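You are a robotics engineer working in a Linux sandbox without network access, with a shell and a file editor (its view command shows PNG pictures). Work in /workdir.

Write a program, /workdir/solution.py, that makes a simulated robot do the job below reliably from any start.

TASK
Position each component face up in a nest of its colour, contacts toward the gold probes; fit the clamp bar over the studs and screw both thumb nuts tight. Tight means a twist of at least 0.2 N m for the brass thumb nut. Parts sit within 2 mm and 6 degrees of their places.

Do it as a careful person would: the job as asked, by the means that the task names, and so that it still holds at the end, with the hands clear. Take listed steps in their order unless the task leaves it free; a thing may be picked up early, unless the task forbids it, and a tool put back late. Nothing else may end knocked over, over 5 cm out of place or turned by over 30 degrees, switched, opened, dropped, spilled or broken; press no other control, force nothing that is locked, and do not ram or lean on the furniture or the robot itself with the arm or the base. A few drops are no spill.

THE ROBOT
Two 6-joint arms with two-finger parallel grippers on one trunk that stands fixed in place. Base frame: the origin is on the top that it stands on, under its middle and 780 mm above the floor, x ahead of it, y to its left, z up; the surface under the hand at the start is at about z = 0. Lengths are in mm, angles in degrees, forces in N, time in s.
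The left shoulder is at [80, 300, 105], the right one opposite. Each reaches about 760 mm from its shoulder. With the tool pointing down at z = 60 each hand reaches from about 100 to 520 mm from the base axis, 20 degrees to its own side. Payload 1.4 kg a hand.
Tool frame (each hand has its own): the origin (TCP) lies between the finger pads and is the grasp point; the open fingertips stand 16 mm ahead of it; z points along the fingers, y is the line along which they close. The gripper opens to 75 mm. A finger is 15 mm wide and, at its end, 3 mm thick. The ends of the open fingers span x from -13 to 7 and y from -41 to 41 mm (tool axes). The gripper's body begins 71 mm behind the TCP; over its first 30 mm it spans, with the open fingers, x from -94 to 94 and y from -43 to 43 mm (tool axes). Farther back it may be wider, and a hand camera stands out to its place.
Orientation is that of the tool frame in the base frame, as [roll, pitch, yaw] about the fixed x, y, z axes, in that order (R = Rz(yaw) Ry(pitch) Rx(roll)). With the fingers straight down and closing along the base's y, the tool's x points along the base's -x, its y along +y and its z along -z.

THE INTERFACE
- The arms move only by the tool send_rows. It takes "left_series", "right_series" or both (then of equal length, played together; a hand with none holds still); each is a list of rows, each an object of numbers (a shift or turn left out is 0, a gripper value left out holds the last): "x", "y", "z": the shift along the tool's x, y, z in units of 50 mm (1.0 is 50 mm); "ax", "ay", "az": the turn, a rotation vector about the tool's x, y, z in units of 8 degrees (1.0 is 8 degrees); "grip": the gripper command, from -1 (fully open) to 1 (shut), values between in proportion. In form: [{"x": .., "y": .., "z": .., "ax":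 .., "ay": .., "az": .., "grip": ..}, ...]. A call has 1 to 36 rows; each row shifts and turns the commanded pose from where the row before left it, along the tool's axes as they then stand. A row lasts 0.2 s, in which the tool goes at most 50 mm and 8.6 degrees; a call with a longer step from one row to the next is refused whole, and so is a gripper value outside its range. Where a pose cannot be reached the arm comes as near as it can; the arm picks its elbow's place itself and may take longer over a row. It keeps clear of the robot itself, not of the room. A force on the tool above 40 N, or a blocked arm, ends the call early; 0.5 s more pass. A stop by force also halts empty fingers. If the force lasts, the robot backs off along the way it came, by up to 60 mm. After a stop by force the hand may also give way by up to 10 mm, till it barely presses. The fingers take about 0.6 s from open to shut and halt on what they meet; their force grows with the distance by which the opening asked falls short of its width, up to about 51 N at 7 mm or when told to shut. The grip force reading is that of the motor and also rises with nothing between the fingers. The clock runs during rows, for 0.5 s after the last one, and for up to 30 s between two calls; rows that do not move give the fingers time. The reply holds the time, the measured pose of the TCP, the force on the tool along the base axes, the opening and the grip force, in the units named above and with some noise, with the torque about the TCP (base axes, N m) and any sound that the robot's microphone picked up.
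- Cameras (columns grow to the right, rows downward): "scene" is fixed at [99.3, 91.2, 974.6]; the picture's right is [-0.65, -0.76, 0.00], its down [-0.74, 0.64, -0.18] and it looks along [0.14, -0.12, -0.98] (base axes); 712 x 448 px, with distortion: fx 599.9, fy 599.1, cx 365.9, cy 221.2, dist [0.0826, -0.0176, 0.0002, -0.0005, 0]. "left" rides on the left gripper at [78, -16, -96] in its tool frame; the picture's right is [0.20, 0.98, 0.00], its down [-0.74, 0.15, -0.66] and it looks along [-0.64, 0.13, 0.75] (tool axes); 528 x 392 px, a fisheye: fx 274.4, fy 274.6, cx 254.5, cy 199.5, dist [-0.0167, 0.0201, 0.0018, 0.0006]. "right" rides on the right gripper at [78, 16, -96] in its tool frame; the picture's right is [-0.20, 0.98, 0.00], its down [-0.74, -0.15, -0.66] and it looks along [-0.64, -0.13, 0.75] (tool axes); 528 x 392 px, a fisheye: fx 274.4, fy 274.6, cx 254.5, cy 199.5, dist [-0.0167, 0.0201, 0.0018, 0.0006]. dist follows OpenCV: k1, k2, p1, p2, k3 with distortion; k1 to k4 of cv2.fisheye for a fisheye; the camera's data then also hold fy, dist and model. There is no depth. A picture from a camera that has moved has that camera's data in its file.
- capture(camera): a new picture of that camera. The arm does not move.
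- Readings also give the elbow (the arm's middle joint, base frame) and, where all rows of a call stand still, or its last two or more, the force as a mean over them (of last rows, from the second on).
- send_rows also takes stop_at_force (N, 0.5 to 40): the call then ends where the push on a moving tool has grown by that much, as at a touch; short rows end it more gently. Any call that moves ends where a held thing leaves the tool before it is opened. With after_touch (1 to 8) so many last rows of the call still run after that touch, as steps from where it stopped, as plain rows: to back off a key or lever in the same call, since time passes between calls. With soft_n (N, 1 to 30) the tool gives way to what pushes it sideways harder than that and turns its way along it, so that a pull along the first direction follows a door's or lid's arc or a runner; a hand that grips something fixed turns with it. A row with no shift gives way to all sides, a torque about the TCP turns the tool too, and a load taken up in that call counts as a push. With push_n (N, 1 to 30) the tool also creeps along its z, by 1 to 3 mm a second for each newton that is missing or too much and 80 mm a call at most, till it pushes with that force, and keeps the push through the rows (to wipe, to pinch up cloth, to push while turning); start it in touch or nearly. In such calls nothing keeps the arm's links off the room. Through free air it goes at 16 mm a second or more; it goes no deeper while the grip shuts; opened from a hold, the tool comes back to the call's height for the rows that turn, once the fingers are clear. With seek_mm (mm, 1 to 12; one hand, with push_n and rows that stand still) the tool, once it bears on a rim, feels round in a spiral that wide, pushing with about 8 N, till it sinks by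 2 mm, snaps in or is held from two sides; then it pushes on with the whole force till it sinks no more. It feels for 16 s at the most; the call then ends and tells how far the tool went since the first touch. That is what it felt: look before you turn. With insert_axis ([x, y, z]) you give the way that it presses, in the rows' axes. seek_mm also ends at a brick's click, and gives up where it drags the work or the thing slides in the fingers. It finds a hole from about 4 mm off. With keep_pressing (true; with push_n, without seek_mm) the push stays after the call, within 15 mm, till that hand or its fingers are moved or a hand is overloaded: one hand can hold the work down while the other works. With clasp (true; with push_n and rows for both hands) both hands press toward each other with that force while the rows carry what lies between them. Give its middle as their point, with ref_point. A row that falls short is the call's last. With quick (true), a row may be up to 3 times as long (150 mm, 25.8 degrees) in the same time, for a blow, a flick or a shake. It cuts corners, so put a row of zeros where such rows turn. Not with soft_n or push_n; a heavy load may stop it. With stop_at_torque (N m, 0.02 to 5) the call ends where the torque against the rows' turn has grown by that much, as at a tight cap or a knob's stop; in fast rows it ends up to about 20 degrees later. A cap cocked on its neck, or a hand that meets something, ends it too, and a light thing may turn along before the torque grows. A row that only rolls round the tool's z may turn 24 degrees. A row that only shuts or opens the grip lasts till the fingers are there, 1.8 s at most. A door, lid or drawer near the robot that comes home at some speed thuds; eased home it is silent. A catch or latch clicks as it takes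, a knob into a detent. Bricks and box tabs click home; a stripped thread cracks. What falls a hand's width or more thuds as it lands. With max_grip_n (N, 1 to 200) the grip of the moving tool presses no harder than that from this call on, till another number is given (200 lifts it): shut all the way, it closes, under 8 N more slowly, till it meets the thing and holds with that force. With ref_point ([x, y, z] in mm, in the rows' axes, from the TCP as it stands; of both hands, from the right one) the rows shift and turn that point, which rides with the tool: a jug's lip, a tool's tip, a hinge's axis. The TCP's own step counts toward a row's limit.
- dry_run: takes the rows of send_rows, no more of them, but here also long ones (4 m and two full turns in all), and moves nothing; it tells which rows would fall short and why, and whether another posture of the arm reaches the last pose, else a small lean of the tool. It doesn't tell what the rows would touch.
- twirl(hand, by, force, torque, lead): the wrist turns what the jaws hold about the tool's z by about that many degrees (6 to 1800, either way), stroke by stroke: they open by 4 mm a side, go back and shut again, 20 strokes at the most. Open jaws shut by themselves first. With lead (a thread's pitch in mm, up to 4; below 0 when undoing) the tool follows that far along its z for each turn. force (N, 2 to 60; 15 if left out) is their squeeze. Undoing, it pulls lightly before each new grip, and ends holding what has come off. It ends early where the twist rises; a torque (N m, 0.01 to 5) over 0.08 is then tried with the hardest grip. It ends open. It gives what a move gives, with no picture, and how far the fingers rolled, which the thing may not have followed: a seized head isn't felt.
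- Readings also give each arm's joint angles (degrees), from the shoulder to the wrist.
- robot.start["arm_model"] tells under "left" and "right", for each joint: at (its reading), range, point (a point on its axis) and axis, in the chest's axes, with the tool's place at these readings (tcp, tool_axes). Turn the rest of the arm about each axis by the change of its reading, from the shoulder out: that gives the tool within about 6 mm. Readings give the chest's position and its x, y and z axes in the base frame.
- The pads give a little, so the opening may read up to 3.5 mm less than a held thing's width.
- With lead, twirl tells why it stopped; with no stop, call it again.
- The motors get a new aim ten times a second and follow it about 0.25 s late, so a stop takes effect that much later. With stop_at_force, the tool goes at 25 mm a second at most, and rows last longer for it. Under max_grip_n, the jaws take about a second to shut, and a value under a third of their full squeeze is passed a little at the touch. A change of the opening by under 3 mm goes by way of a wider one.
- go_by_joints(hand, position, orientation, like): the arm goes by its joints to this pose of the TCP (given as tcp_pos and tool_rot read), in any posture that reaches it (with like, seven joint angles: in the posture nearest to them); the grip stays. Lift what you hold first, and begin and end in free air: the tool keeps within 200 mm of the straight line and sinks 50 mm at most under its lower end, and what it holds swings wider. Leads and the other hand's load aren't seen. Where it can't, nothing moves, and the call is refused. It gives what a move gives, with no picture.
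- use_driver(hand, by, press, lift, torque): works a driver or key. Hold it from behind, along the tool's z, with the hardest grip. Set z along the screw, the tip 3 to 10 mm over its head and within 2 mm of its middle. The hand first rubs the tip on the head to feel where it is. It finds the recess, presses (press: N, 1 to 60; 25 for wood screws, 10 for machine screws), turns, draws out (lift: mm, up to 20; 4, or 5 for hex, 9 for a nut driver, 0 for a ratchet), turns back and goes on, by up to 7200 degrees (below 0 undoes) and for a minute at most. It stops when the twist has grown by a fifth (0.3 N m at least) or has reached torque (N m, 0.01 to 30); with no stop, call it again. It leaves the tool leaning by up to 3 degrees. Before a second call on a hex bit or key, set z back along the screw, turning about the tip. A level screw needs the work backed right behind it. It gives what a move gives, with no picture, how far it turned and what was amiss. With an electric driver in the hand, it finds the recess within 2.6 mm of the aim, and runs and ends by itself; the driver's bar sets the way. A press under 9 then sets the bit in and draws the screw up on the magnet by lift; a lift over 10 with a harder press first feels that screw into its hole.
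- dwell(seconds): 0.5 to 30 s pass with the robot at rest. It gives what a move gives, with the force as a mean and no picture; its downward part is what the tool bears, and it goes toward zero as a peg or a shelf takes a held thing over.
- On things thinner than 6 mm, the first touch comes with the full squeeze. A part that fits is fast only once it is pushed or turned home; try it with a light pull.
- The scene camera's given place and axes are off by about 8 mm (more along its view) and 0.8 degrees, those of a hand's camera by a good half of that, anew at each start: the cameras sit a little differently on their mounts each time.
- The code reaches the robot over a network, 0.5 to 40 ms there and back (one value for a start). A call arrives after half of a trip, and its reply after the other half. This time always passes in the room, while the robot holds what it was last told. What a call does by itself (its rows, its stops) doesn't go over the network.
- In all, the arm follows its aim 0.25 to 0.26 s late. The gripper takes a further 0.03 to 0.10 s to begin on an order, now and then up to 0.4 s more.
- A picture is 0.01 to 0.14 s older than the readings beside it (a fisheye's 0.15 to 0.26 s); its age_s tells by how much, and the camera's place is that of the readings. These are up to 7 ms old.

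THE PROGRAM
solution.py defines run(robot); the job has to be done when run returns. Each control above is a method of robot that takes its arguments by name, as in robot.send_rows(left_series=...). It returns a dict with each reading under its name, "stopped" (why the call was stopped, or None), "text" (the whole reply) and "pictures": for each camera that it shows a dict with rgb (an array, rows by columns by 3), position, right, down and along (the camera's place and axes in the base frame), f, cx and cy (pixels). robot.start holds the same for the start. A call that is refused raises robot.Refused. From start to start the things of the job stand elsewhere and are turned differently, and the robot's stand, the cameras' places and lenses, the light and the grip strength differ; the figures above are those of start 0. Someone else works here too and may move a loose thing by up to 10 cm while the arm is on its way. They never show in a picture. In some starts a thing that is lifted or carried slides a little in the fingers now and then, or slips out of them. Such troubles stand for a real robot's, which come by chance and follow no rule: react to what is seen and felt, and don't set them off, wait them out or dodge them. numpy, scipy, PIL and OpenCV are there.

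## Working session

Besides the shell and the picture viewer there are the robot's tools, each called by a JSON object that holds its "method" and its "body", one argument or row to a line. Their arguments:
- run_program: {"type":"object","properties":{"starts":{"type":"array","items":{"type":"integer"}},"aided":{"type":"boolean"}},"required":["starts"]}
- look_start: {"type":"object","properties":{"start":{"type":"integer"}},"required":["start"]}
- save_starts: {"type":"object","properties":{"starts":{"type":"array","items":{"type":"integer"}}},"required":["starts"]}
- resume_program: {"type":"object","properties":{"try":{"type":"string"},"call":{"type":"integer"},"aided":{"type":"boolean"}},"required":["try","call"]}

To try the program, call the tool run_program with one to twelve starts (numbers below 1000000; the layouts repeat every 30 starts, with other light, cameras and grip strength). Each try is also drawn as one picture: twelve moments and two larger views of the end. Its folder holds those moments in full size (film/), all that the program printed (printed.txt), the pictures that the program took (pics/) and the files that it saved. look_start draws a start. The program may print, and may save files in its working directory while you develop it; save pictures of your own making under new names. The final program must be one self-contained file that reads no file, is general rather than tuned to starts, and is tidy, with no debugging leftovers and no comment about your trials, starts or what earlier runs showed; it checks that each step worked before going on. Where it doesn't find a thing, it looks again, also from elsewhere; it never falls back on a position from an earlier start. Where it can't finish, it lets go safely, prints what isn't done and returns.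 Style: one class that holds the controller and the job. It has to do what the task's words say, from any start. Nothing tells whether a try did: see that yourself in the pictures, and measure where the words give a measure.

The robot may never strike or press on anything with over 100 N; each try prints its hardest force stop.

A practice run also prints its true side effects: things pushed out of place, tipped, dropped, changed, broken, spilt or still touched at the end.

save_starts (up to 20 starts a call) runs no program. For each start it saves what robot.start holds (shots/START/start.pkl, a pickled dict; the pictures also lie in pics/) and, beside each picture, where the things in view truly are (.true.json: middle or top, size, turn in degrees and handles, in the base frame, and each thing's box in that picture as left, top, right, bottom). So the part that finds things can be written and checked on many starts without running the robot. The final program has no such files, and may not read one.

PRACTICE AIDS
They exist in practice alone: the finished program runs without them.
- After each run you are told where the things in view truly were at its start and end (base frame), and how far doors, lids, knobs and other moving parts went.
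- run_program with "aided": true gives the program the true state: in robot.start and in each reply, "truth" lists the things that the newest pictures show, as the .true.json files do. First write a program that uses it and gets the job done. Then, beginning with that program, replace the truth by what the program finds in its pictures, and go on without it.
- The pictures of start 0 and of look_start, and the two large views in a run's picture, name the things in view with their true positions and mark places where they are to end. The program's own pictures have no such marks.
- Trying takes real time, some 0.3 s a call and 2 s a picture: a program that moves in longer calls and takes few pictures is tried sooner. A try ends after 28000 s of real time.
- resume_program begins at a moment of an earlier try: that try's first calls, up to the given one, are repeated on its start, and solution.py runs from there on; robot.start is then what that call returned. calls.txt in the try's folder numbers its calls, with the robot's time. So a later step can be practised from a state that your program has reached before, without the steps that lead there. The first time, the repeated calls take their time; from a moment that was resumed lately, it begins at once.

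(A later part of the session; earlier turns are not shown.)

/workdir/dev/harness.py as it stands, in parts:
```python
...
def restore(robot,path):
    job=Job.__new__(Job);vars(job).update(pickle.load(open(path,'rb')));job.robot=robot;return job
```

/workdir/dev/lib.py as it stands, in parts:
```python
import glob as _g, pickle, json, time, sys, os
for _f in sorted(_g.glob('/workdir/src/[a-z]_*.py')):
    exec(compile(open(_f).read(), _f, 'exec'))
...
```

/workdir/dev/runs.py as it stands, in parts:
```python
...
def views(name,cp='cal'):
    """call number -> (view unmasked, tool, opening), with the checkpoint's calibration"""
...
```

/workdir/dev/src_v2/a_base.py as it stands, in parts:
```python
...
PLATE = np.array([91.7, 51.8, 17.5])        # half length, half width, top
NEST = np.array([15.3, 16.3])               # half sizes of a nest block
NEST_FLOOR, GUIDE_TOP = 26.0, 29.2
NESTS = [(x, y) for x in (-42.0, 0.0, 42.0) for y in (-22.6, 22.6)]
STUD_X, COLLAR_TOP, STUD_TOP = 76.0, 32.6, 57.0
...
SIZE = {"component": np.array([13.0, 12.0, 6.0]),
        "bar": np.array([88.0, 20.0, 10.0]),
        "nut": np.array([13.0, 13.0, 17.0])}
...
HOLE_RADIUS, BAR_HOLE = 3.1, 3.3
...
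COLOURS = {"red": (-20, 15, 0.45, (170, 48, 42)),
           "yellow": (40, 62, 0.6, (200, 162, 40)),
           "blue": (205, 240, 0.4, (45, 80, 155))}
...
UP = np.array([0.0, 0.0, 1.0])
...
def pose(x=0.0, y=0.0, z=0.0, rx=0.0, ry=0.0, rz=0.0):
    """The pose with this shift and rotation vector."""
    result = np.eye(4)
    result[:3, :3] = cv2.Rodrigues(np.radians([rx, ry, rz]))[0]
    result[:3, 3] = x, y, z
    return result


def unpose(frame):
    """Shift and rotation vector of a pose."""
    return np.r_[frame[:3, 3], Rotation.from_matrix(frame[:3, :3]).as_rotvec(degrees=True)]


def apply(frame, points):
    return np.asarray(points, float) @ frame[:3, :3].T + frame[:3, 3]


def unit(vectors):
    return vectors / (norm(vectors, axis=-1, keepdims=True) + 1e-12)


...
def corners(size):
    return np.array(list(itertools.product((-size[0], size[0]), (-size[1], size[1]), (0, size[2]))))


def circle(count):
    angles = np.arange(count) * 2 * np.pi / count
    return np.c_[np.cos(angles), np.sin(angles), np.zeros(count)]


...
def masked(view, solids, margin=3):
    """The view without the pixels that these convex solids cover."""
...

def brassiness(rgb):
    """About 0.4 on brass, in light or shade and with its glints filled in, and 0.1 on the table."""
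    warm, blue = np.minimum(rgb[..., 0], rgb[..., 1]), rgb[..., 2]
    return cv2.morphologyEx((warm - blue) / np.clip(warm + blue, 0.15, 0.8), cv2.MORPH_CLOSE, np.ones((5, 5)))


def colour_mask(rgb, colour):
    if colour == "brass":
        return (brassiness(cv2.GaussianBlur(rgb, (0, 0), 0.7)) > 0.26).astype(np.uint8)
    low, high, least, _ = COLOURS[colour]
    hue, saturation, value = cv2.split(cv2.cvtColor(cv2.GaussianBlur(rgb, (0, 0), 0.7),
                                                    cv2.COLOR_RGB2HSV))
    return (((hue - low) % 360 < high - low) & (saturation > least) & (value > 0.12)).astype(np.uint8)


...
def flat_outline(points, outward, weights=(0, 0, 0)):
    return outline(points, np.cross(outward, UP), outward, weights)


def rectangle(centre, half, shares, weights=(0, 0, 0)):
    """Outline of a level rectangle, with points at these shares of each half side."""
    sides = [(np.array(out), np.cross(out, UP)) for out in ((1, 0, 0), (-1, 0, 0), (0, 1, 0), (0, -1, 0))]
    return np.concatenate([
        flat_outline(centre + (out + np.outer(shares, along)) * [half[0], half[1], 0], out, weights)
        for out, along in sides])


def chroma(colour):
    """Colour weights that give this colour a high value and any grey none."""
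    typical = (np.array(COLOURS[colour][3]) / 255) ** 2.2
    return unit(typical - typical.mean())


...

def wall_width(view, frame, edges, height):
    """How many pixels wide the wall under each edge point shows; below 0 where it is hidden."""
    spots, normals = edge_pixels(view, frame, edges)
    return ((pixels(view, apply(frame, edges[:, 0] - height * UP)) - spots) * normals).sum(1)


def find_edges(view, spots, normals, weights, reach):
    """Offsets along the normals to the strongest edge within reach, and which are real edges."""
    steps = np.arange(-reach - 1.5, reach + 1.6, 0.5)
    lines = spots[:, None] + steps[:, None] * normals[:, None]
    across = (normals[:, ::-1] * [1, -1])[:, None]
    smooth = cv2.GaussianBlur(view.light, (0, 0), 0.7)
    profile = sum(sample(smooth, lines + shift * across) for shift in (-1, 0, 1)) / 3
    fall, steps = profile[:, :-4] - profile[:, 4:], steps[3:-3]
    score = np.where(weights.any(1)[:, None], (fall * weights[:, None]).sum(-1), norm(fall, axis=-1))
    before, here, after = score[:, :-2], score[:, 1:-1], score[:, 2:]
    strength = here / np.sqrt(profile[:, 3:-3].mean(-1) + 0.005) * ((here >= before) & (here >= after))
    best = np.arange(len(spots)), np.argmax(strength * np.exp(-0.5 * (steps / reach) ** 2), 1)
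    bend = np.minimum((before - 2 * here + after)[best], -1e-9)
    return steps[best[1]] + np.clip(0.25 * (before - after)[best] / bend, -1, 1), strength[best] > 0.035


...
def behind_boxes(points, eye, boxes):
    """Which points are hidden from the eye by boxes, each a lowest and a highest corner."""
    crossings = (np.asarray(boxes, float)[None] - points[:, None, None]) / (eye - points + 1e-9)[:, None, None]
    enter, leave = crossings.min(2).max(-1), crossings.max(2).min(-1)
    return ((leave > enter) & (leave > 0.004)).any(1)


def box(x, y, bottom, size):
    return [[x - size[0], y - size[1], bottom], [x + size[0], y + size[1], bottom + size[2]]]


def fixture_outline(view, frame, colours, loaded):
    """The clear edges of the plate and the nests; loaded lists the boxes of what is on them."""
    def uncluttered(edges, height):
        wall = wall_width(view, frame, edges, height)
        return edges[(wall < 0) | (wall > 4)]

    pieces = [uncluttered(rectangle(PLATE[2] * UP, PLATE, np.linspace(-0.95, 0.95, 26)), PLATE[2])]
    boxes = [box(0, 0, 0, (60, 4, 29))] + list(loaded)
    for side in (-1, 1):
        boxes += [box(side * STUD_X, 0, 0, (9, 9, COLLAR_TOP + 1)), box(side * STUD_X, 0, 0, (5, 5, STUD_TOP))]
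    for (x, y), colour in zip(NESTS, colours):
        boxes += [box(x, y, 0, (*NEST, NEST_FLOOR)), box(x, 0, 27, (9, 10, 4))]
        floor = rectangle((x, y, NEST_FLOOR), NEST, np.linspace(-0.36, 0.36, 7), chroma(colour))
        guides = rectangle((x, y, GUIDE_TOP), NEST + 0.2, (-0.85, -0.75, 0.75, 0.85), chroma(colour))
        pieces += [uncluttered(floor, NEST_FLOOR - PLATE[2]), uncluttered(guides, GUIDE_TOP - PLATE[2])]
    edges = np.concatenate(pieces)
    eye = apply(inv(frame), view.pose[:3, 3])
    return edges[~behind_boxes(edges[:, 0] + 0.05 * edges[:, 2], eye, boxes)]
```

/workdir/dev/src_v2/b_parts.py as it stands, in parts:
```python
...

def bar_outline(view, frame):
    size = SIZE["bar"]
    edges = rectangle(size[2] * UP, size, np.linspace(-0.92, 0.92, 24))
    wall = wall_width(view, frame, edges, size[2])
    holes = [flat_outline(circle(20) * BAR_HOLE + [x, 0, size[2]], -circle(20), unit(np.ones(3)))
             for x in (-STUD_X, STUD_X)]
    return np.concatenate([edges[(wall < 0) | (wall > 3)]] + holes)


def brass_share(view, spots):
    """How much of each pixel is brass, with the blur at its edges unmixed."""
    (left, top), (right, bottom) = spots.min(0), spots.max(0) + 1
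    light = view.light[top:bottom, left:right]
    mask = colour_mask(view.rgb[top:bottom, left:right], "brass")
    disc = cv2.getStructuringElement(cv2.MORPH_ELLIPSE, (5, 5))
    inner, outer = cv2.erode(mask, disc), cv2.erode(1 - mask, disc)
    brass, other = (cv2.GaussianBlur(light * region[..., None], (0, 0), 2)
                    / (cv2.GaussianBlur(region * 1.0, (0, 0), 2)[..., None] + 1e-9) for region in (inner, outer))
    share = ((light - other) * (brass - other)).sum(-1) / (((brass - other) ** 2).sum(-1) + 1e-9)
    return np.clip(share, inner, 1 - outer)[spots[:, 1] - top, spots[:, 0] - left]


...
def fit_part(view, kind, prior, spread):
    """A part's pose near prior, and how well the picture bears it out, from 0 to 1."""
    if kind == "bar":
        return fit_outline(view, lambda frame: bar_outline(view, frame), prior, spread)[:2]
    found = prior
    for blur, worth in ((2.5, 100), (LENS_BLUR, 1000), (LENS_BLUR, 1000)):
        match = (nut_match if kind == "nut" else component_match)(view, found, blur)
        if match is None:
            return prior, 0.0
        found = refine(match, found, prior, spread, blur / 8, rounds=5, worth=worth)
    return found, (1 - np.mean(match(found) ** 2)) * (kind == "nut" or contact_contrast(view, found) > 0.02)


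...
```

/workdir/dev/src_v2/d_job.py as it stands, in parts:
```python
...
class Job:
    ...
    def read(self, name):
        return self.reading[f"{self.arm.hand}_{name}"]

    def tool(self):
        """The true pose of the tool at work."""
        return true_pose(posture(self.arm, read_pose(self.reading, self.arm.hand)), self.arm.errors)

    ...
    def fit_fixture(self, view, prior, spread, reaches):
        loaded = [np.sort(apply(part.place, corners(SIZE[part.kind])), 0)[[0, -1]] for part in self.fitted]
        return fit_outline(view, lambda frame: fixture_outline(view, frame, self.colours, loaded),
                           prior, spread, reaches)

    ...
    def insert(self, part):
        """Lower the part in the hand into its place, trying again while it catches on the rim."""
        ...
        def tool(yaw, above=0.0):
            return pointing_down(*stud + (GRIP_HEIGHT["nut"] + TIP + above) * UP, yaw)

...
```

```bash
cd /workdir && cat > dev/ed.py <<'E'
def sub(path,old,new):
    s=open('/workdir/src/'+path).read();assert s.count(old)==1,(s.count(old),old[:80]);open('/workdir/src/'+path,'w').write(s.replace(old,new))
def swap(path,start,end,new):
    "replace from the text start up to (not including) the text end"
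    s=open('/workdir/src/'+path).read();assert s.count(start)==1,(s.count(start),start)
    a=s.index(start);b=s.index(end,a) if end else len(s);open('/workdir/src/'+path,'w').write(s[:a]+new+s[b:])
A,B,C,D='a_base.py','b_parts.py','c_arm.py','d_job.py'
E
cat > dev/e.py <<'E'
from ed import *
swap(A,'def wall_width','def find_edges','')
swap(A,'def fixture_outline',None,'''def fixture_outline(view, frame, colours, loaded):
    """The edges of the plate and the nests that show; loaded lists the boxes of what is on them."""
    pieces = [rectangle(PLATE[2] * UP, PLATE, np.linspace(-0.95, 0.95, 26))]
    boxes = [box(0, 0, 0, (60, 4, 29))] + list(loaded)
    for side in (-1, 1):
        boxes += [box(side * STUD_X, 0, 0, (9, 9, COLLAR_TOP + 1)), box(side * STUD_X, 0, 0, (5, 5, STUD_TOP))]
    for (x, y), colour in zip(NESTS, colours):
        boxes += [box(x, y, 0, (*NEST, NEST_FLOOR)), box(x, 0, 27, (9, 10, 4))]
        pieces.append(rectangle((x, y, GUIDE_TOP), NEST + 0.2, (-0.85, -0.75, 0.75, 0.85), chroma(colour)))
        if all(norm(np.mean(each, 0)[:2] - (x, y)) > 1 for each in loaded):
            pieces.append(rectangle((x, y, NEST_FLOOR), NEST, np.linspace(-0.36, 0.36, 7), chroma(colour)))
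    edges = np.concatenate(pieces)
    eye = apply(inv(frame), view.pose[:3, 3])
    return edges[~behind_boxes(edges[:, 0] + 0.05 * edges[:, 2], eye, boxes)]
''')
swap(A,'def brassiness','def colour_mask','''def brass_mask(rgb):
    """The pixels that show brass, in light or shade, with its glints."""
    warm, blue = np.minimum(rgb[..., 0], rgb[..., 1]), rgb[..., 2]
    brass = ((warm - blue) / np.clip(warm + blue, 0.15, 0.8) > 0.26).astype(np.uint8)
    glints = (warm > 0.75) & (cv2.morphologyEx(blue, cv2.MORPH_TOPHAT, np.ones((15, 15))) > 0.15)
    return cv2.morphologyEx(brass | glints & cv2.dilate(brass, np.ones((9, 9))), cv2.MORPH_CLOSE, np.ones((5, 5)))


''')
swap(A,'    if colour == "brass":','\n\n\n','''    smooth = cv2.GaussianBlur(rgb, (0, 0), 0.7)
    if colour == "brass":
        return brass_mask(smooth)
    low, high, least, _ = COLOURS[colour]
    hue, saturation, value = cv2.split(cv2.cvtColor(smooth, cv2.COLOR_RGB2HSV))
    return (((hue - low) % 360 < high - low) & (saturation > least) & (value > 0.12)).astype(np.uint8)''')
swap(B,'def bar_outline','def brass_share','''def bar_outline():
    """The bar's sides and holes, and a little of its ends, which are easily taken for the plate's."""
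    size = SIZE["bar"]
    sides = rectangle(size[2] * UP, size, np.linspace(-0.92, 0.92, 24))[48:]
    ends = rectangle(size[2] * UP, size, np.linspace(-0.8, 0.8, 5))[:10]
    holes = [flat_outline(circle(20) * BAR_HOLE + [x, 0, size[2]], -circle(20), unit(np.ones(3)))
             for x in (-STUD_X, STUD_X)]
    return np.concatenate([sides, ends] + holes)


''')
sub(B,'lambda frame: bar_outline(view, frame)','lambda frame: bar_outline()')
E
cd dev && python3 e.py && cd .. && cat > dev/t1.py <<'E'
import sys;sys.path.insert(0,'/workdir/dev')
from lib import *
import runs,glob,re
from harness import restore
for r in ('018_start3','018_start4','018_start6'):
    cps=sorted(int(re.findall(r's(\d+).pkl',f)[0]) for f in glob.glob(f'/workdir/runs/{r}/cp_s*.pkl'))
    F={c:restore(None,f'/workdir/runs/{r}/cp_s{c}.pkl').fitted for c in cps}
    j,V=runs.views(r,'s%d'%cps[-1]);txt=open(f'/workdir/runs/{r}/out.txt').read()
    j.fixture=restore(None,f'/workdir/runs/{r}/cp_cal.pkl').fixture
    S={}
    for n in sorted(set(map(int,re.findall(r'\[(\d+) \d+\]    fixture',txt)))):
        e=V[n];j.fitted=F[max(c for c in cps if c<=n)];v=e.view;k=len(j.fitted)
        part=[p for c in cps for p in F[c] if p.kind==('component' if k<6 else 'bar' if k==6 else 'nut')]
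        if e.width<26 or (k==6 and e.width<41):
            kind='component' if k<6 else 'bar' if k==6 else 'nut'
            ih=part[0].in_hand if part else pose(0,0,22,ry=180);v=masked(v,[apply(e.tool@ih,corners(SIZE[kind]))])
        f,sh,c=j.fit_fixture(v,j.fixture,[1.5,1.5,1.5,.5,.5,.5],(7,4,2));S.setdefault(min(k,8),[]).append((sh,c,n))
        if k==6 and e.width<41 or n in cps and k==7 and F[n][-1].kind=='bar':
            bar=[p for p in F[cps[-1]] if p.kind=='bar'][0]
            if e.width<41: g,q=fit_part(e.view,'bar',e.tool@bar.in_hand,[3,.5,3,.5,6,.5]);print('   bar',n,unpose(inv(e.tool@bar.in_hand)@g)[[0,2,4]],round(q,2),unpose(inv(f@bar.place)@g)[:3])
            else: g,q=fit_part(e.view,'bar',f@bar.place,[1,1,1,3,3,3]);print('   check',unpose(inv(f@bar.place)@g),q)
    for k,a in S.items(): a=np.array(a);print(r,k,len(a),np.percentile(a[:,0],[0,20,50]),a[:,1].min(),a[a[:,0].argmin(),2])
E
python3 dev/t1.py
```

```text
   bar 232 [ 0.48 -0.15  2.16] 0.12 [40.27  8.2   6.71]
   bar 253 [ 2.27 -0.62  2.03] 0.78 [ 0.59  2.13 37.4 ]
   bar 255 [ 2.57 -0.8   2.06] 0.75 [ 1.78  1.11 33.98]
   bar 257 [ 2.23 -0.71  1.98] 0.77 [-0.79 -0.11 29.82]
   bar 261 [ 1.34 -0.41  1.76] 0.75 [-0.46 -0.38 18.18]
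   bar 263 [ 0.39 -0.29  1.52] 0.64 [-1.46  0.12  3.87]
   bar 267 [-0.07 -0.02 -0.05] 0.66 [-2.14  0.03  0.49]
   check [ 0.87  0.37 -0.29  0.09 -0.27  0.07] 0.6185567010309279
018_start3 0 4 [0.99 0.99 0.99] 269.0 49.0
018_start3 1 5 [0.9  0.91 0.93] 185.0 77.0
018_start3 2 5 [0.97 0.98 1.  ] 200.0 80.0
018_start3 3 5 [0.9  0.91 0.96] 135.0 137.0
018_start3 4 5 [0.97 0.98 0.99] 157.0 140.0
018_start3 5 5 [0.92 0.95 0.96] 134.0 229.0
018_start3 6 8 [0.92 0.95 0.97] 59.0 261.0
018_start3 7 18 [0.89 0.92 0.95] 68.0 345.0
018_start3 8 13 [0.84 0.85 0.89] 82.0 616.0
   bar 371 [0.89 0.93 0.32] 0.18 [40.11  6.58  8.51]
   bar 416 [0.37 0.61 0.71] 0.83 [ 1.23  2.19 39.63]
   bar 418 [0.38 0.58 0.66] 0.83 [ 0.24  1.9  34.45]
   bar 420 [0.36 0.58 0.69] 0.84 [ 0.35  0.65 30.01]
   bar 424 [0.33 0.69 0.68] 0.83 [ 0.24 -0.64 16.99]
   bar 426 [0.31 0.63 0.78] 0.68 [ 0.23 -0.6   7.04]
   bar 428 [-0.05  0.6   0.48] 0.66 [-0.96 -0.89  0.11]
   check [-0.89 -0.84 -0.24  0.02 -0.29 -0.15] 0.8469387755102041
018_start4 0 4 [0.96 0.96 0.98] 246.0 85.0
018_start4 1 5 [0.98 0.99 1.  ] 199.0 154.0
018_start4 2 12 [0.9  0.94 0.97] 194.0 185.0
018_start4 3 5 [0.96 0.97 0.97] 169.0 274.0
018_start4 4 5 [0.95 0.97 0.98] 176.0 330.0
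018_start4 5 5 [0.93 0.94 0.94] 127.0 362.0
018_start4 6 8 [0.94 0.98 1.  ] 84.0 371.0
018_start4 7 8 [0.95 0.96 1.  ] 61.0 463.0
   bar 347 [ 0.67 -1.24  0.16] 0.35 [-39.49 -36.71   9.96]
   bar 366 [ 1.68 -1.2   4.15] 0.77 [-0.03  1.67 39.33]
   bar 368 [ 1.44 -1.16  4.08] 0.78 [-1.92  0.08 35.19]
   bar 370 [ 1.62 -1.2   4.14] 0.79 [ 0.72  0.65 28.92]
   bar 376 [ 1.95 -0.83  2.97] 0.79 [ 3.16 -0.93 23.76]
   bar 378 [ 1.54 -0.82  2.76] 0.75 [ 0.43  3.52 30.47]
   bar 380 [ 1.9  -0.9   2.88] 0.77 [ 2.24 -1.75 32.07]
   bar 386 [ 2.13 -0.7   1.72] 0.81 [ 3.69 -0.71 23.7 ]
   bar 388 [ 1.73 -0.67  1.52] 0.78 [ 1.45  2.89 30.75]
   bar 390 [ 1.75 -0.76  1.46] 0.77 [ 1.54  0.22 31.3 ]
   bar 396 [ 1.68 -0.25  0.54] 0.76 [ 0.39  0.05 15.92]
   bar 398 [ 1.23 -0.31  0.5 ] 0.62 [-0.19 -0.08 10.02]
   bar 400 [ 1.25 -0.21  0.35] 0.66 [-0.16 -0.48  0.86]
   check [ 0.44 -0.34 -0.41  0.   -0.52  0.1 ] 0.7142857142857143
018_start6 0 13 [0.91 0.95 0.98] 215.0 47.0
018_start6 1 12 [0.88 0.94 0.96] 184.0 111.0
018_start6 2 5 [0.99 0.99 0.99] 204.0 143.0
018_start6 3 5 [0.95 0.97 0.98] 138.0 200.0
018_start6 4 5 [0.97 0.98 0.99] 144.0 250.0
018_start6 5 18 [0.97 0.98 0.99] 161.0 289.0
018_start6 6 14 [0.92 0.95 0.97] 57.0 386.0
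018_start6 7 1 [0.98 0.98 0.98] 90.0 403.0
```

```bash
cd /workdir; ls; wc -l src/*.py; cat src/a_base.py
```

```text
dev
pics
runs
shots
solution.py
src
start0
  405 src/a_base.py
  210 src/b_parts.py
  113 src/c_arm.py
  681 src/d_job.py
 1409 total
"""Seat six components in the test fixture, fit the clamp bar and tighten both thumb nuts.

Lengths are in mm and angles in degrees. A pose is a 4 x 4 matrix in the world frame: the base
frame, tied to where the scene camera shows the fixture. Each hand is calibrated against the
fixture and its own fingers, and every grasp and fit is then guided by that hand's camera.
A thing's own frame has its origin in the middle of its underside.
"""
import itertools
from types import SimpleNamespace as Record

import cv2
import numpy as np
from numpy.linalg import inv, norm
from scipy.optimize import least_squares
from scipy.spatial.transform import Rotation
from scipy.special import erf

# The fixture: x runs through the studs, the probes stand along y = 0.
PLATE = np.array([91.7, 51.8, 17.5])        # half length, half width, top
NEST = np.array([15.3, 16.3])               # half sizes of a nest block
NEST_FLOOR, GUIDE_TOP = 26.0, 29.2
NESTS = [(x, y) for x in (-42.0, 0.0, 42.0) for y in (-22.6, 22.6)]
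STUD_X, COLLAR_TOP, STUD_TOP = 76.0, 32.6, 57.0

# The loose parts: half length, half width, top. The fingers close along a part's y.
SIZE = {"component": np.array([13.0, 12.0, 6.0]),
        "bar": np.array([88.0, 20.0, 10.0]),
        "nut": np.array([13.0, 13.0, 17.0])}
# On a component, whose contacts lie toward its -x: from x, to x, half width.
LABEL, CONTACT = (-7.1, 12.1, 11.12), (-13.0, -8.55, 1.85)
LABEL_TOP, CONTACT_PITCH = 6.6, 7.0
# The rims of a thumb nut: radius and height.
HUB, HEAD = [(7.0, 0.0), (7.0, 6.0)], [(12.1, 6.0), (12.5, 6.5), (12.5, 16.5), (12.1, 17.0)]
HOLE_RADIUS, BAR_HOLE = 3.1, 3.3

# Colours: range of hue, least saturation, and a typical RGB value.
COLOURS = {"red": (-20, 15, 0.45, (170, 48, 42)),
           "yellow": (40, 62, 0.6, (200, 162, 40)),
           "blue": (205, 240, 0.4, (45, 80, 155))}

# The +y finger of a shut gripper, in tool axes: three cross-sections from the tip upward.
FINGER = np.array([[5.9, 0, 13.9], [6.4, 2.7, 14.5], [-4.0, 2.2, 13.0], [-4.6, 0, 13.8],
                   [4.7, 0, -12.1], [6.5, 7.6, -13.3], [-19.0, 7.0, -10.0], [-18.9, 0.3, -1.4],
                   [9.7, 0, -58.0], [6.6, 25.4, -56.0], [-38.0, 18.0, -42.0], [-45.9, 0.3, -42.0]])
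BODY = np.array([94.0, 43.0, -71.0])        # half sizes of the gripper's body, and where it begins
TIP = 14.5                                  # fingertips ahead of the TCP
FULL_OPENING = 75.0
STRAIGHT_ELBOW = 20.0                       # the elbow is kept bent beyond this reading
LENS_BLUR = 1.2                             # pixels
UP = np.array([0.0, 0.0, 1.0])


class Trouble(Exception):
    """A step did not work out."""


# ------------------------------------------------------------------------------- geometry

def pose(x=0.0, y=0.0, z=0.0, rx=0.0, ry=0.0, rz=0.0):
    """The pose with this shift and rotation vector."""
    result = np.eye(4)
    result[:3, :3] = cv2.Rodrigues(np.radians([rx, ry, rz]))[0]
    result[:3, 3] = x, y, z
    return result


def unpose(frame):
    """Shift and rotation vector of a pose."""
    return np.r_[frame[:3, 3], Rotation.from_matrix(frame[:3, :3]).as_rotvec(degrees=True)]


def apply(frame, points):
    return np.asarray(points, float) @ frame[:3, :3].T + frame[:3, 3]


def unit(vectors):
    return vectors / (norm(vectors, axis=-1, keepdims=True) + 1e-12)


def wrap(angle):
    return (angle + 180) % 360 - 180


def yaw_of(frame):
    return np.degrees(np.arctan2(frame[1, 0], frame[0, 0]))


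def tilt_of(frame):
    return np.degrees(np.arccos(np.clip(frame[2, 2], -1, 1)))


def between(start, end, share):
    return start @ pose(*unpose(inv(start) @ end) * share)


def corners(size):
    return np.array(list(itertools.product((-size[0], size[0]), (-size[1], size[1]), (0, size[2]))))


def circle(count):
    angles = np.arange(count) * 2 * np.pi / count
    return np.c_[np.cos(angles), np.sin(angles), np.zeros(count)]


def longest_run(values, test):
    """The longest stretch of consecutive values that pass a test."""
    return max((list(run) for passed, run in itertools.groupby(values, test) if passed), key=len, default=[])


def refine(residuals, found, prior, spread, noise, rounds=3, worth=50):
    """Robust Gauss-Newton steps on a pose that is expected within spread of prior.

    All residuals together count as no more than worth independent ones.
    """
    spread = np.asarray(spread, float)
    for _ in range(rounds):
        now = residuals(found)
        slope = np.array([residuals(found @ pose(*step)) - now for step in np.eye(6) * 0.02]) / 0.02
        weighted = slope / (noise ** 2 + now ** 2) * min(1.0, worth / max(len(now), 1))
        pull = weighted @ now + unpose(inv(prior) @ found) / spread ** 2
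        found = found @ pose(*-np.linalg.solve(weighted @ slope.T + np.diag(spread ** -2), pull))
    return found


# -------------------------------------------------------------------------------- cameras

def given_pose(picture):
    """The camera's pose as the robot reports it."""
    frame = pose(*picture["position"])
    axes = np.c_[picture["right"], picture["down"], picture["along"]]
    frame[:3, :3] = Rotation.from_matrix(axes).as_matrix()
    return frame


def make_view(picture, frame, balance=1.0):
    """A picture with its pose, its linear light and a mask of the pixels that show the room."""
    rgb = (np.asarray(picture["rgb"]) / 255 * balance).astype(np.float32)
    free = np.zeros(rgb.shape[:2], np.uint8)
    free[4:-4, 4:-4] = 1
    return Record(lens=picture, pose=frame, rgb=rgb, light=rgb ** 2.2, free=free)


def pixels(view, points):
    """Where world points appear in the picture."""
    lens, k = view.lens, view.lens["dist"]
    x, y, z = np.moveaxis(apply(inv(view.pose), points), -1, 0)
    if lens["model"] == "fisheye":
        radius = np.hypot(x, y) + 1e-9
        angle = np.arctan2(radius, z)
        scale = angle * np.polyval([k[3], k[2], k[1], k[0], 1], angle ** 2) / radius
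        u, v = x * scale, y * scale
    else:
        x, y = x / z, y / z
        square = x * x + y * y
        scale = np.polyval([k[4], k[1], k[0], 1], square)
        u = x * scale + 2 * k[2] * x * y + k[3] * (square + 2 * x * x)
        v = y * scale + 2 * k[3] * x * y + k[2] * (square + 2 * y * y)
    return np.stack([lens["f"] * u + lens["cx"], lens["fy"] * v + lens["cy"]], -1)


def rays(view, spots):
    """World directions of the lines of sight through pixels."""
    lens = view.lens
    matrix = np.array([[lens["f"], 0, lens["cx"]], [0, lens["fy"], lens["cy"]], [0, 0, 1]])
    model = cv2.fisheye if lens["model"] == "fisheye" else cv2
    flat = model.undistortPoints(np.array(spots, float).reshape(-1, 1, 2), matrix,
                                 np.array(lens["dist"], float)).reshape(-1, 2)
    return np.c_[flat, np.ones(len(flat))] @ view.pose[:3, :3].T


def on_plane(view, directions, plane):
    """Where lines of sight meet the z = 0 plane of a pose, in that pose's x and y."""
    eye = apply(inv(plane), view.pose[:3, 3])
    directions = directions @ plane[:3, :3]
    return eye[:2] - directions[:, :2] * (abs(eye[2]) / np.minimum(directions[:, 2:] * np.sign(eye[2]), -1e-3))


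def sample(image, spots):
    """Interpolated values of an image at pixels."""
    spots = np.asarray(spots, np.float32)
    grid = spots.reshape(len(spots), -1, 2)
    values = cv2.remap(image, grid[..., 0], grid[..., 1], cv2.INTER_LINEAR)
    return values.reshape(spots.shape[:-1] + image.shape[2:])


def plane_grid(half_x, half_y, step):
    x, y = np.meshgrid(np.arange(-half_x, half_x + step / 2, step),
                       np.arange(-half_y, half_y + step / 2, step))
    return np.stack([x, y, np.zeros_like(x)], -1)


def masked(view, solids, margin=3):
    """The view without the pixels that these convex solids cover."""
    free = view.free.copy()
    for points in solids:
        points = (points[:, None] + points[None]).reshape(-1, 3) / 2
        hull = cv2.convexHull(np.round(pixels(view, points)).astype(np.int32))
        cv2.fillConvexPoly(free, hull, 0)
        cv2.polylines(free, [hull], True, 0, max(2 * margin, 1))
    return Record(**{**vars(view), "free": free})


def brass_mask(rgb):
    """The pixels that show brass, in light or shade, with its glints."""
    warm, blue = np.minimum(rgb[..., 0], rgb[..., 1]), rgb[..., 2]
    brass = ((warm - blue) / np.clip(warm + blue, 0.15, 0.8) > 0.26).astype(np.uint8)
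    glints = (warm > 0.75) & (cv2.morphologyEx(blue, cv2.MORPH_TOPHAT, np.ones((15, 15))) > 0.15)
    return cv2.morphologyEx(brass | glints & cv2.dilate(brass, np.ones((9, 9))), cv2.MORPH_CLOSE, np.ones((5, 5)))


def colour_mask(rgb, colour):
    smooth = cv2.GaussianBlur(rgb, (0, 0), 0.7)
    if colour == "brass":
        return brass_mask(smooth)
    low, high, least, _ = COLOURS[colour]
    hue, saturation, value = cv2.split(cv2.cvtColor(smooth, cv2.COLOR_RGB2HSV))
    return (((hue - low) % 360 < high - low) & (saturation > least) & (value > 0.12)).astype(np.uint8)


# ------------------------------------------------------------------------------- outlines
# An outline is a set of edge points in a thing's frame, each with the edge's direction, the
# direction out of the thing, and the colour weights that fall across it (zeros: any change).

def outline(points, along, outward, weights=(0, 0, 0)):
    return np.stack(np.broadcast_arrays(points, along, outward, weights), 1).astype(float)


def flat_outline(points, outward, weights=(0, 0, 0)):
    return outline(points, np.cross(outward, UP), outward, weights)


def rectangle(centre, half, shares, weights=(0, 0, 0)):
    """Outline of a level rectangle, with points at these shares of each half side."""
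    sides = [(np.array(out), np.cross(out, UP)) for out in ((1, 0, 0), (-1, 0, 0), (0, 1, 0), (0, -1, 0))]
    return np.concatenate([
        flat_outline(centre + (out + np.outer(shares, along)) * [half[0], half[1], 0], out, weights)
        for out, along in sides])


def chroma(colour):
    """Colour weights that give this colour a high value and any grey none."""
    typical = (np.array(COLOURS[colour][3]) / 255) ** 2.2
    return unit(typical - typical.mean())


def edge_pixels(view, frame, edges):
    """Pixels of an outline, and its outward normals in the picture."""
    points, along, outward, _ = np.moveaxis(edges, 1, 0)
    spots = pixels(view, apply(frame, points))
    normals = unit(pixels(view, apply(frame, points + 0.1 * along)) - spots)[:, ::-1] * [1, -1]
    side = ((pixels(view, apply(frame, points + 0.1 * outward)) - spots) * normals).sum(1)
    return spots, normals * np.sign(side)[:, None]


def find_edges(view, spots, normals, weights, reach):
    """Offsets along the normals to the strongest edge within reach, and which are real edges."""
    steps = np.arange(-reach - 1.5, reach + 1.6, 0.5)
    lines = spots[:, None] + steps[:, None] * normals[:, None]
    across = (normals[:, ::-1] * [1, -1])[:, None]
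    smooth = cv2.GaussianBlur(view.light, (0, 0), 0.7)
    profile = sum(sample(smooth, lines + shift * across) for shift in (-1, 0, 1)) / 3
    fall, steps = profile[:, :-4] - profile[:, 4:], steps[3:-3]
    score = np.where(weights.any(1)[:, None], (fall * weights[:, None]).sum(-1), norm(fall, axis=-1))
    before, here, after = score[:, :-2], score[:, 1:-1], score[:, 2:]
    strength = here / np.sqrt(profile[:, 3:-3].mean(-1) + 0.005) * ((here >= before) & (here >= after))
    best = np.arange(len(spots)), np.argmax(strength * np.exp(-0.5 * (steps / reach) ** 2), 1)
    bend = np.minimum((before - 2 * here + after)[best], -1e-9)
    return steps[best[1]] + np.clip(0.25 * (before - after)[best] / bend, -1, 1), strength[best] > 0.035


def fit_outline(view, edges_at, prior, spread, reaches=(8, 4, 2)):
    """Fit a pose to the picture's edges. Gives it with the share and number of points that agree."""
    found = prior
    for reach in reaches:
        edges = edges_at(found)
        spots, normals = edge_pixels(view, found, edges)
        shown = sample(view.free, spots) > 0 if len(edges) else np.zeros(0, bool)
        if shown.sum() < 12:
            return prior, 0.0, 0
        edges, spots, normals = edges[shown], spots[shown], normals[shown]
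        offsets, real = find_edges(view, spots, normals, edges[:, 3], reach)
        points, seen, normals = edges[real, 0], (spots + offsets[:, None] * normals)[real], normals[real]

        def residuals(frame):
            return ((pixels(view, apply(frame, points)) - seen) * normals).sum(1)

        found = refine(residuals, found, prior, spread, reach / 5)
    agree = int((np.abs(residuals(found)) < 0.9).sum())
    return found, agree / shown.sum(), agree


# -------------------------------------------------------------------------------- fingers

def finger_solids(opening):
    """The fingers as four convex pieces, in tool axes."""
    return [(FINGER[first:first + 8] + [0, opening / 2, 0]) * [1, side, 1]
            for side in (-1, 1) for first in (0, 4)]


def finger_outline(view, tool, opening):
    pieces = []
    for solid in finger_solids(opening):
        seen = apply(inv(view.pose) @ tool, solid)
        hull = cv2.convexHull((seen[:, :2] / seen[:, 2:]).astype(np.float32), returnPoints=False).ravel()
        for a, b in zip(hull, np.roll(hull, -1)):
            if a // 4 != b // 4 or solid[[a, b], 2].min() > 0:
                count = int(norm(solid[b] - solid[a]) / 2.5) + 2
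                points = solid[a] + np.outer((np.arange(count) + 0.5) / count, solid[b] - solid[a])
                points = points[points[:, 2] > -40]
                pieces.append(outline(points, unit(solid[b] - solid[a]), unit(points - solid.mean(0)),
                                      -unit(np.ones(3))))
    return np.concatenate(pieces)


def fit_mount(view, opening):
    """The camera's true pose in the tool frame, from a view posed at its nominal place there."""
    edges = finger_outline(view, np.eye(4), opening)
    normals = edge_pixels(view, np.eye(4), edges)[1]
    shifts = np.array(list(itertools.product(np.arange(-15, 15.1, 1.5), repeat=3)))
    spots = pixels(view, edges[:, 0] + shifts[:, None])
    smooth = cv2.GaussianBlur(view.rgb, (0, 0), 1.0)
    rise = sample(smooth, spots + 2.5 * normals) - sample(smooth, spots - 2.5 * normals)
    start = pose(*shifts[np.clip(rise, -0.03, 0.08).sum((1, 2)).argmax()])
    tool, share, _ = fit_outline(view, lambda frame: finger_outline(view, frame, opening), start,
                                 [5, 5, 5, 0.3, 0.3, 0.3], (6, 3, 2))
    return inv(tool) @ view.pose, share


# -------------------------------------------------------------------------------- fixture

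def blobs(view, colour, height):
    """Patches of a colour as they would lie at this height: centre, short and long side, fill."""
    mask = colour_mask(view.rgb, colour) & view.free
    width = 5 if view.lens["model"] == "fisheye" else 3
    mask = cv2.morphologyEx(mask, cv2.MORPH_OPEN, np.ones((width, width), np.uint8))
    found = []
    for contour in cv2.findContours(mask, cv2.RETR_EXTERNAL, cv2.CHAIN_APPROX_NONE)[0]:
        rim = contour[:, 0] + 0.5 * unit(contour[:, 0] - contour[:, 0].mean(0))
        rim = on_plane(view, rays(view, rim), pose(z=height)).astype(np.float32)
        centre, sides, _ = cv2.minAreaRect(rim)
        found.append(Record(colour=colour, centre=np.array(centre), short=min(sides), long=max(sides),
                            fill=cv2.contourArea(rim) / max(sides[0] * sides[1], 1), contour=contour))
    return found


def spot_fixture(view, near=None, covered=False):
    """The fixture's rough pose from the pattern of its nests, or None.

    Of the two poses that fit, it is the one turned more like near. Covered means that the bar is on.
    """
    centres = np.array([blob.centre for colour in COLOURS for blob in blobs(view, colour, NEST_FLOOR)
                        if blob.short > (12 if covered else 22) and 25 < blob.long < 52])
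    nests, best, least = np.array(NESTS) @ [1, 1.28j if covered else 1j], None, 30.0
    centres = centres.reshape(-1, 2) @ [1, 1j]
    for a, b in itertools.permutations(centres, 2):
        for first, second in itertools.combinations(nests, 2):
            turn = (b - a) / (second - first)
            if abs(abs(turn) - 1) < 0.15:
                middle = a - turn * first
                miss = np.abs((middle + turn * nests)[:, None] - centres).min(1).clip(max=10).sum()
                if miss < least:
                    best, least = pose(middle.real, middle.imag, rz=np.angle(turn, deg=True)), miss
    if best is not None and near is not None and abs(yaw_of(inv(near) @ best)) > 90:
        return best @ pose(rz=180)
    return best


def nest_colours(view, fixture):
    floors = [pixels(view, apply(fixture @ pose(x, y, NEST_FLOOR), plane_grid(9, 9, 3))) for x, y in NESTS]
    masks = {colour: colour_mask(view.rgb, colour) for colour in COLOURS}
    return [max(masks, key=lambda colour: sample(masks[colour], floor).sum()) for floor in floors]


def white_balance(view, fixture):
    """Channel gains that make the fixture's plate grey."""
    points = rectangle(PLATE[2] * UP, (78, 46), np.linspace(-1, 1, 15))[:, 0]
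    colours = sample(cv2.blur(view.rgb, (3, 3)), pixels(view, apply(fixture, points))) + 1e-3
    return np.clip(np.median(colours.mean(1, keepdims=True) / colours, 0), 0.8, 1.25)


def behind_boxes(points, eye, boxes):
    """Which points are hidden from the eye by boxes, each a lowest and a highest corner."""
    crossings = (np.asarray(boxes, float)[None] - points[:, None, None]) / (eye - points + 1e-9)[:, None, None]
    enter, leave = crossings.min(2).max(-1), crossings.max(2).min(-1)
    return ((leave > enter) & (leave > 0.004)).any(1)


def box(x, y, bottom, size):
    return [[x - size[0], y - size[1], bottom], [x + size[0], y + size[1], bottom + size[2]]]


def fixture_outline(view, frame, colours, loaded):
    """The edges of the plate and the nests that show; loaded lists the boxes of what is on them."""
    pieces = [rectangle(PLATE[2] * UP, PLATE, np.linspace(-0.95, 0.95, 26))]
    boxes = [box(0, 0, 0, (60, 4, 29))] + list(loaded)
    for side in (-1, 1):
        boxes += [box(side * STUD_X, 0, 0, (9, 9, COLLAR_TOP + 1)), box(side * STUD_X, 0, 0, (5, 5, STUD_TOP))]
    for (x, y), colour in zip(NESTS, colours):
        boxes += [box(x, y, 0, (*NEST, NEST_FLOOR)), box(x, 0, 27, (9, 10, 4))]
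        pieces.append(rectangle((x, y, GUIDE_TOP), NEST + 0.2, (-0.85, -0.75, 0.75, 0.85), chroma(colour)))
        if all(norm(np.mean(each, 0)[:2] - (x, y)) > 1 for each in loaded):
            pieces.append(rectangle((x, y, NEST_FLOOR), NEST, np.linspace(-0.36, 0.36, 7), chroma(colour)))
    edges = np.concatenate(pieces)
    eye = apply(inv(frame), view.pose[:3, 3])
    return edges[~behind_boxes(edges[:, 0] + 0.05 * edges[:, 2], eye, boxes)]
```

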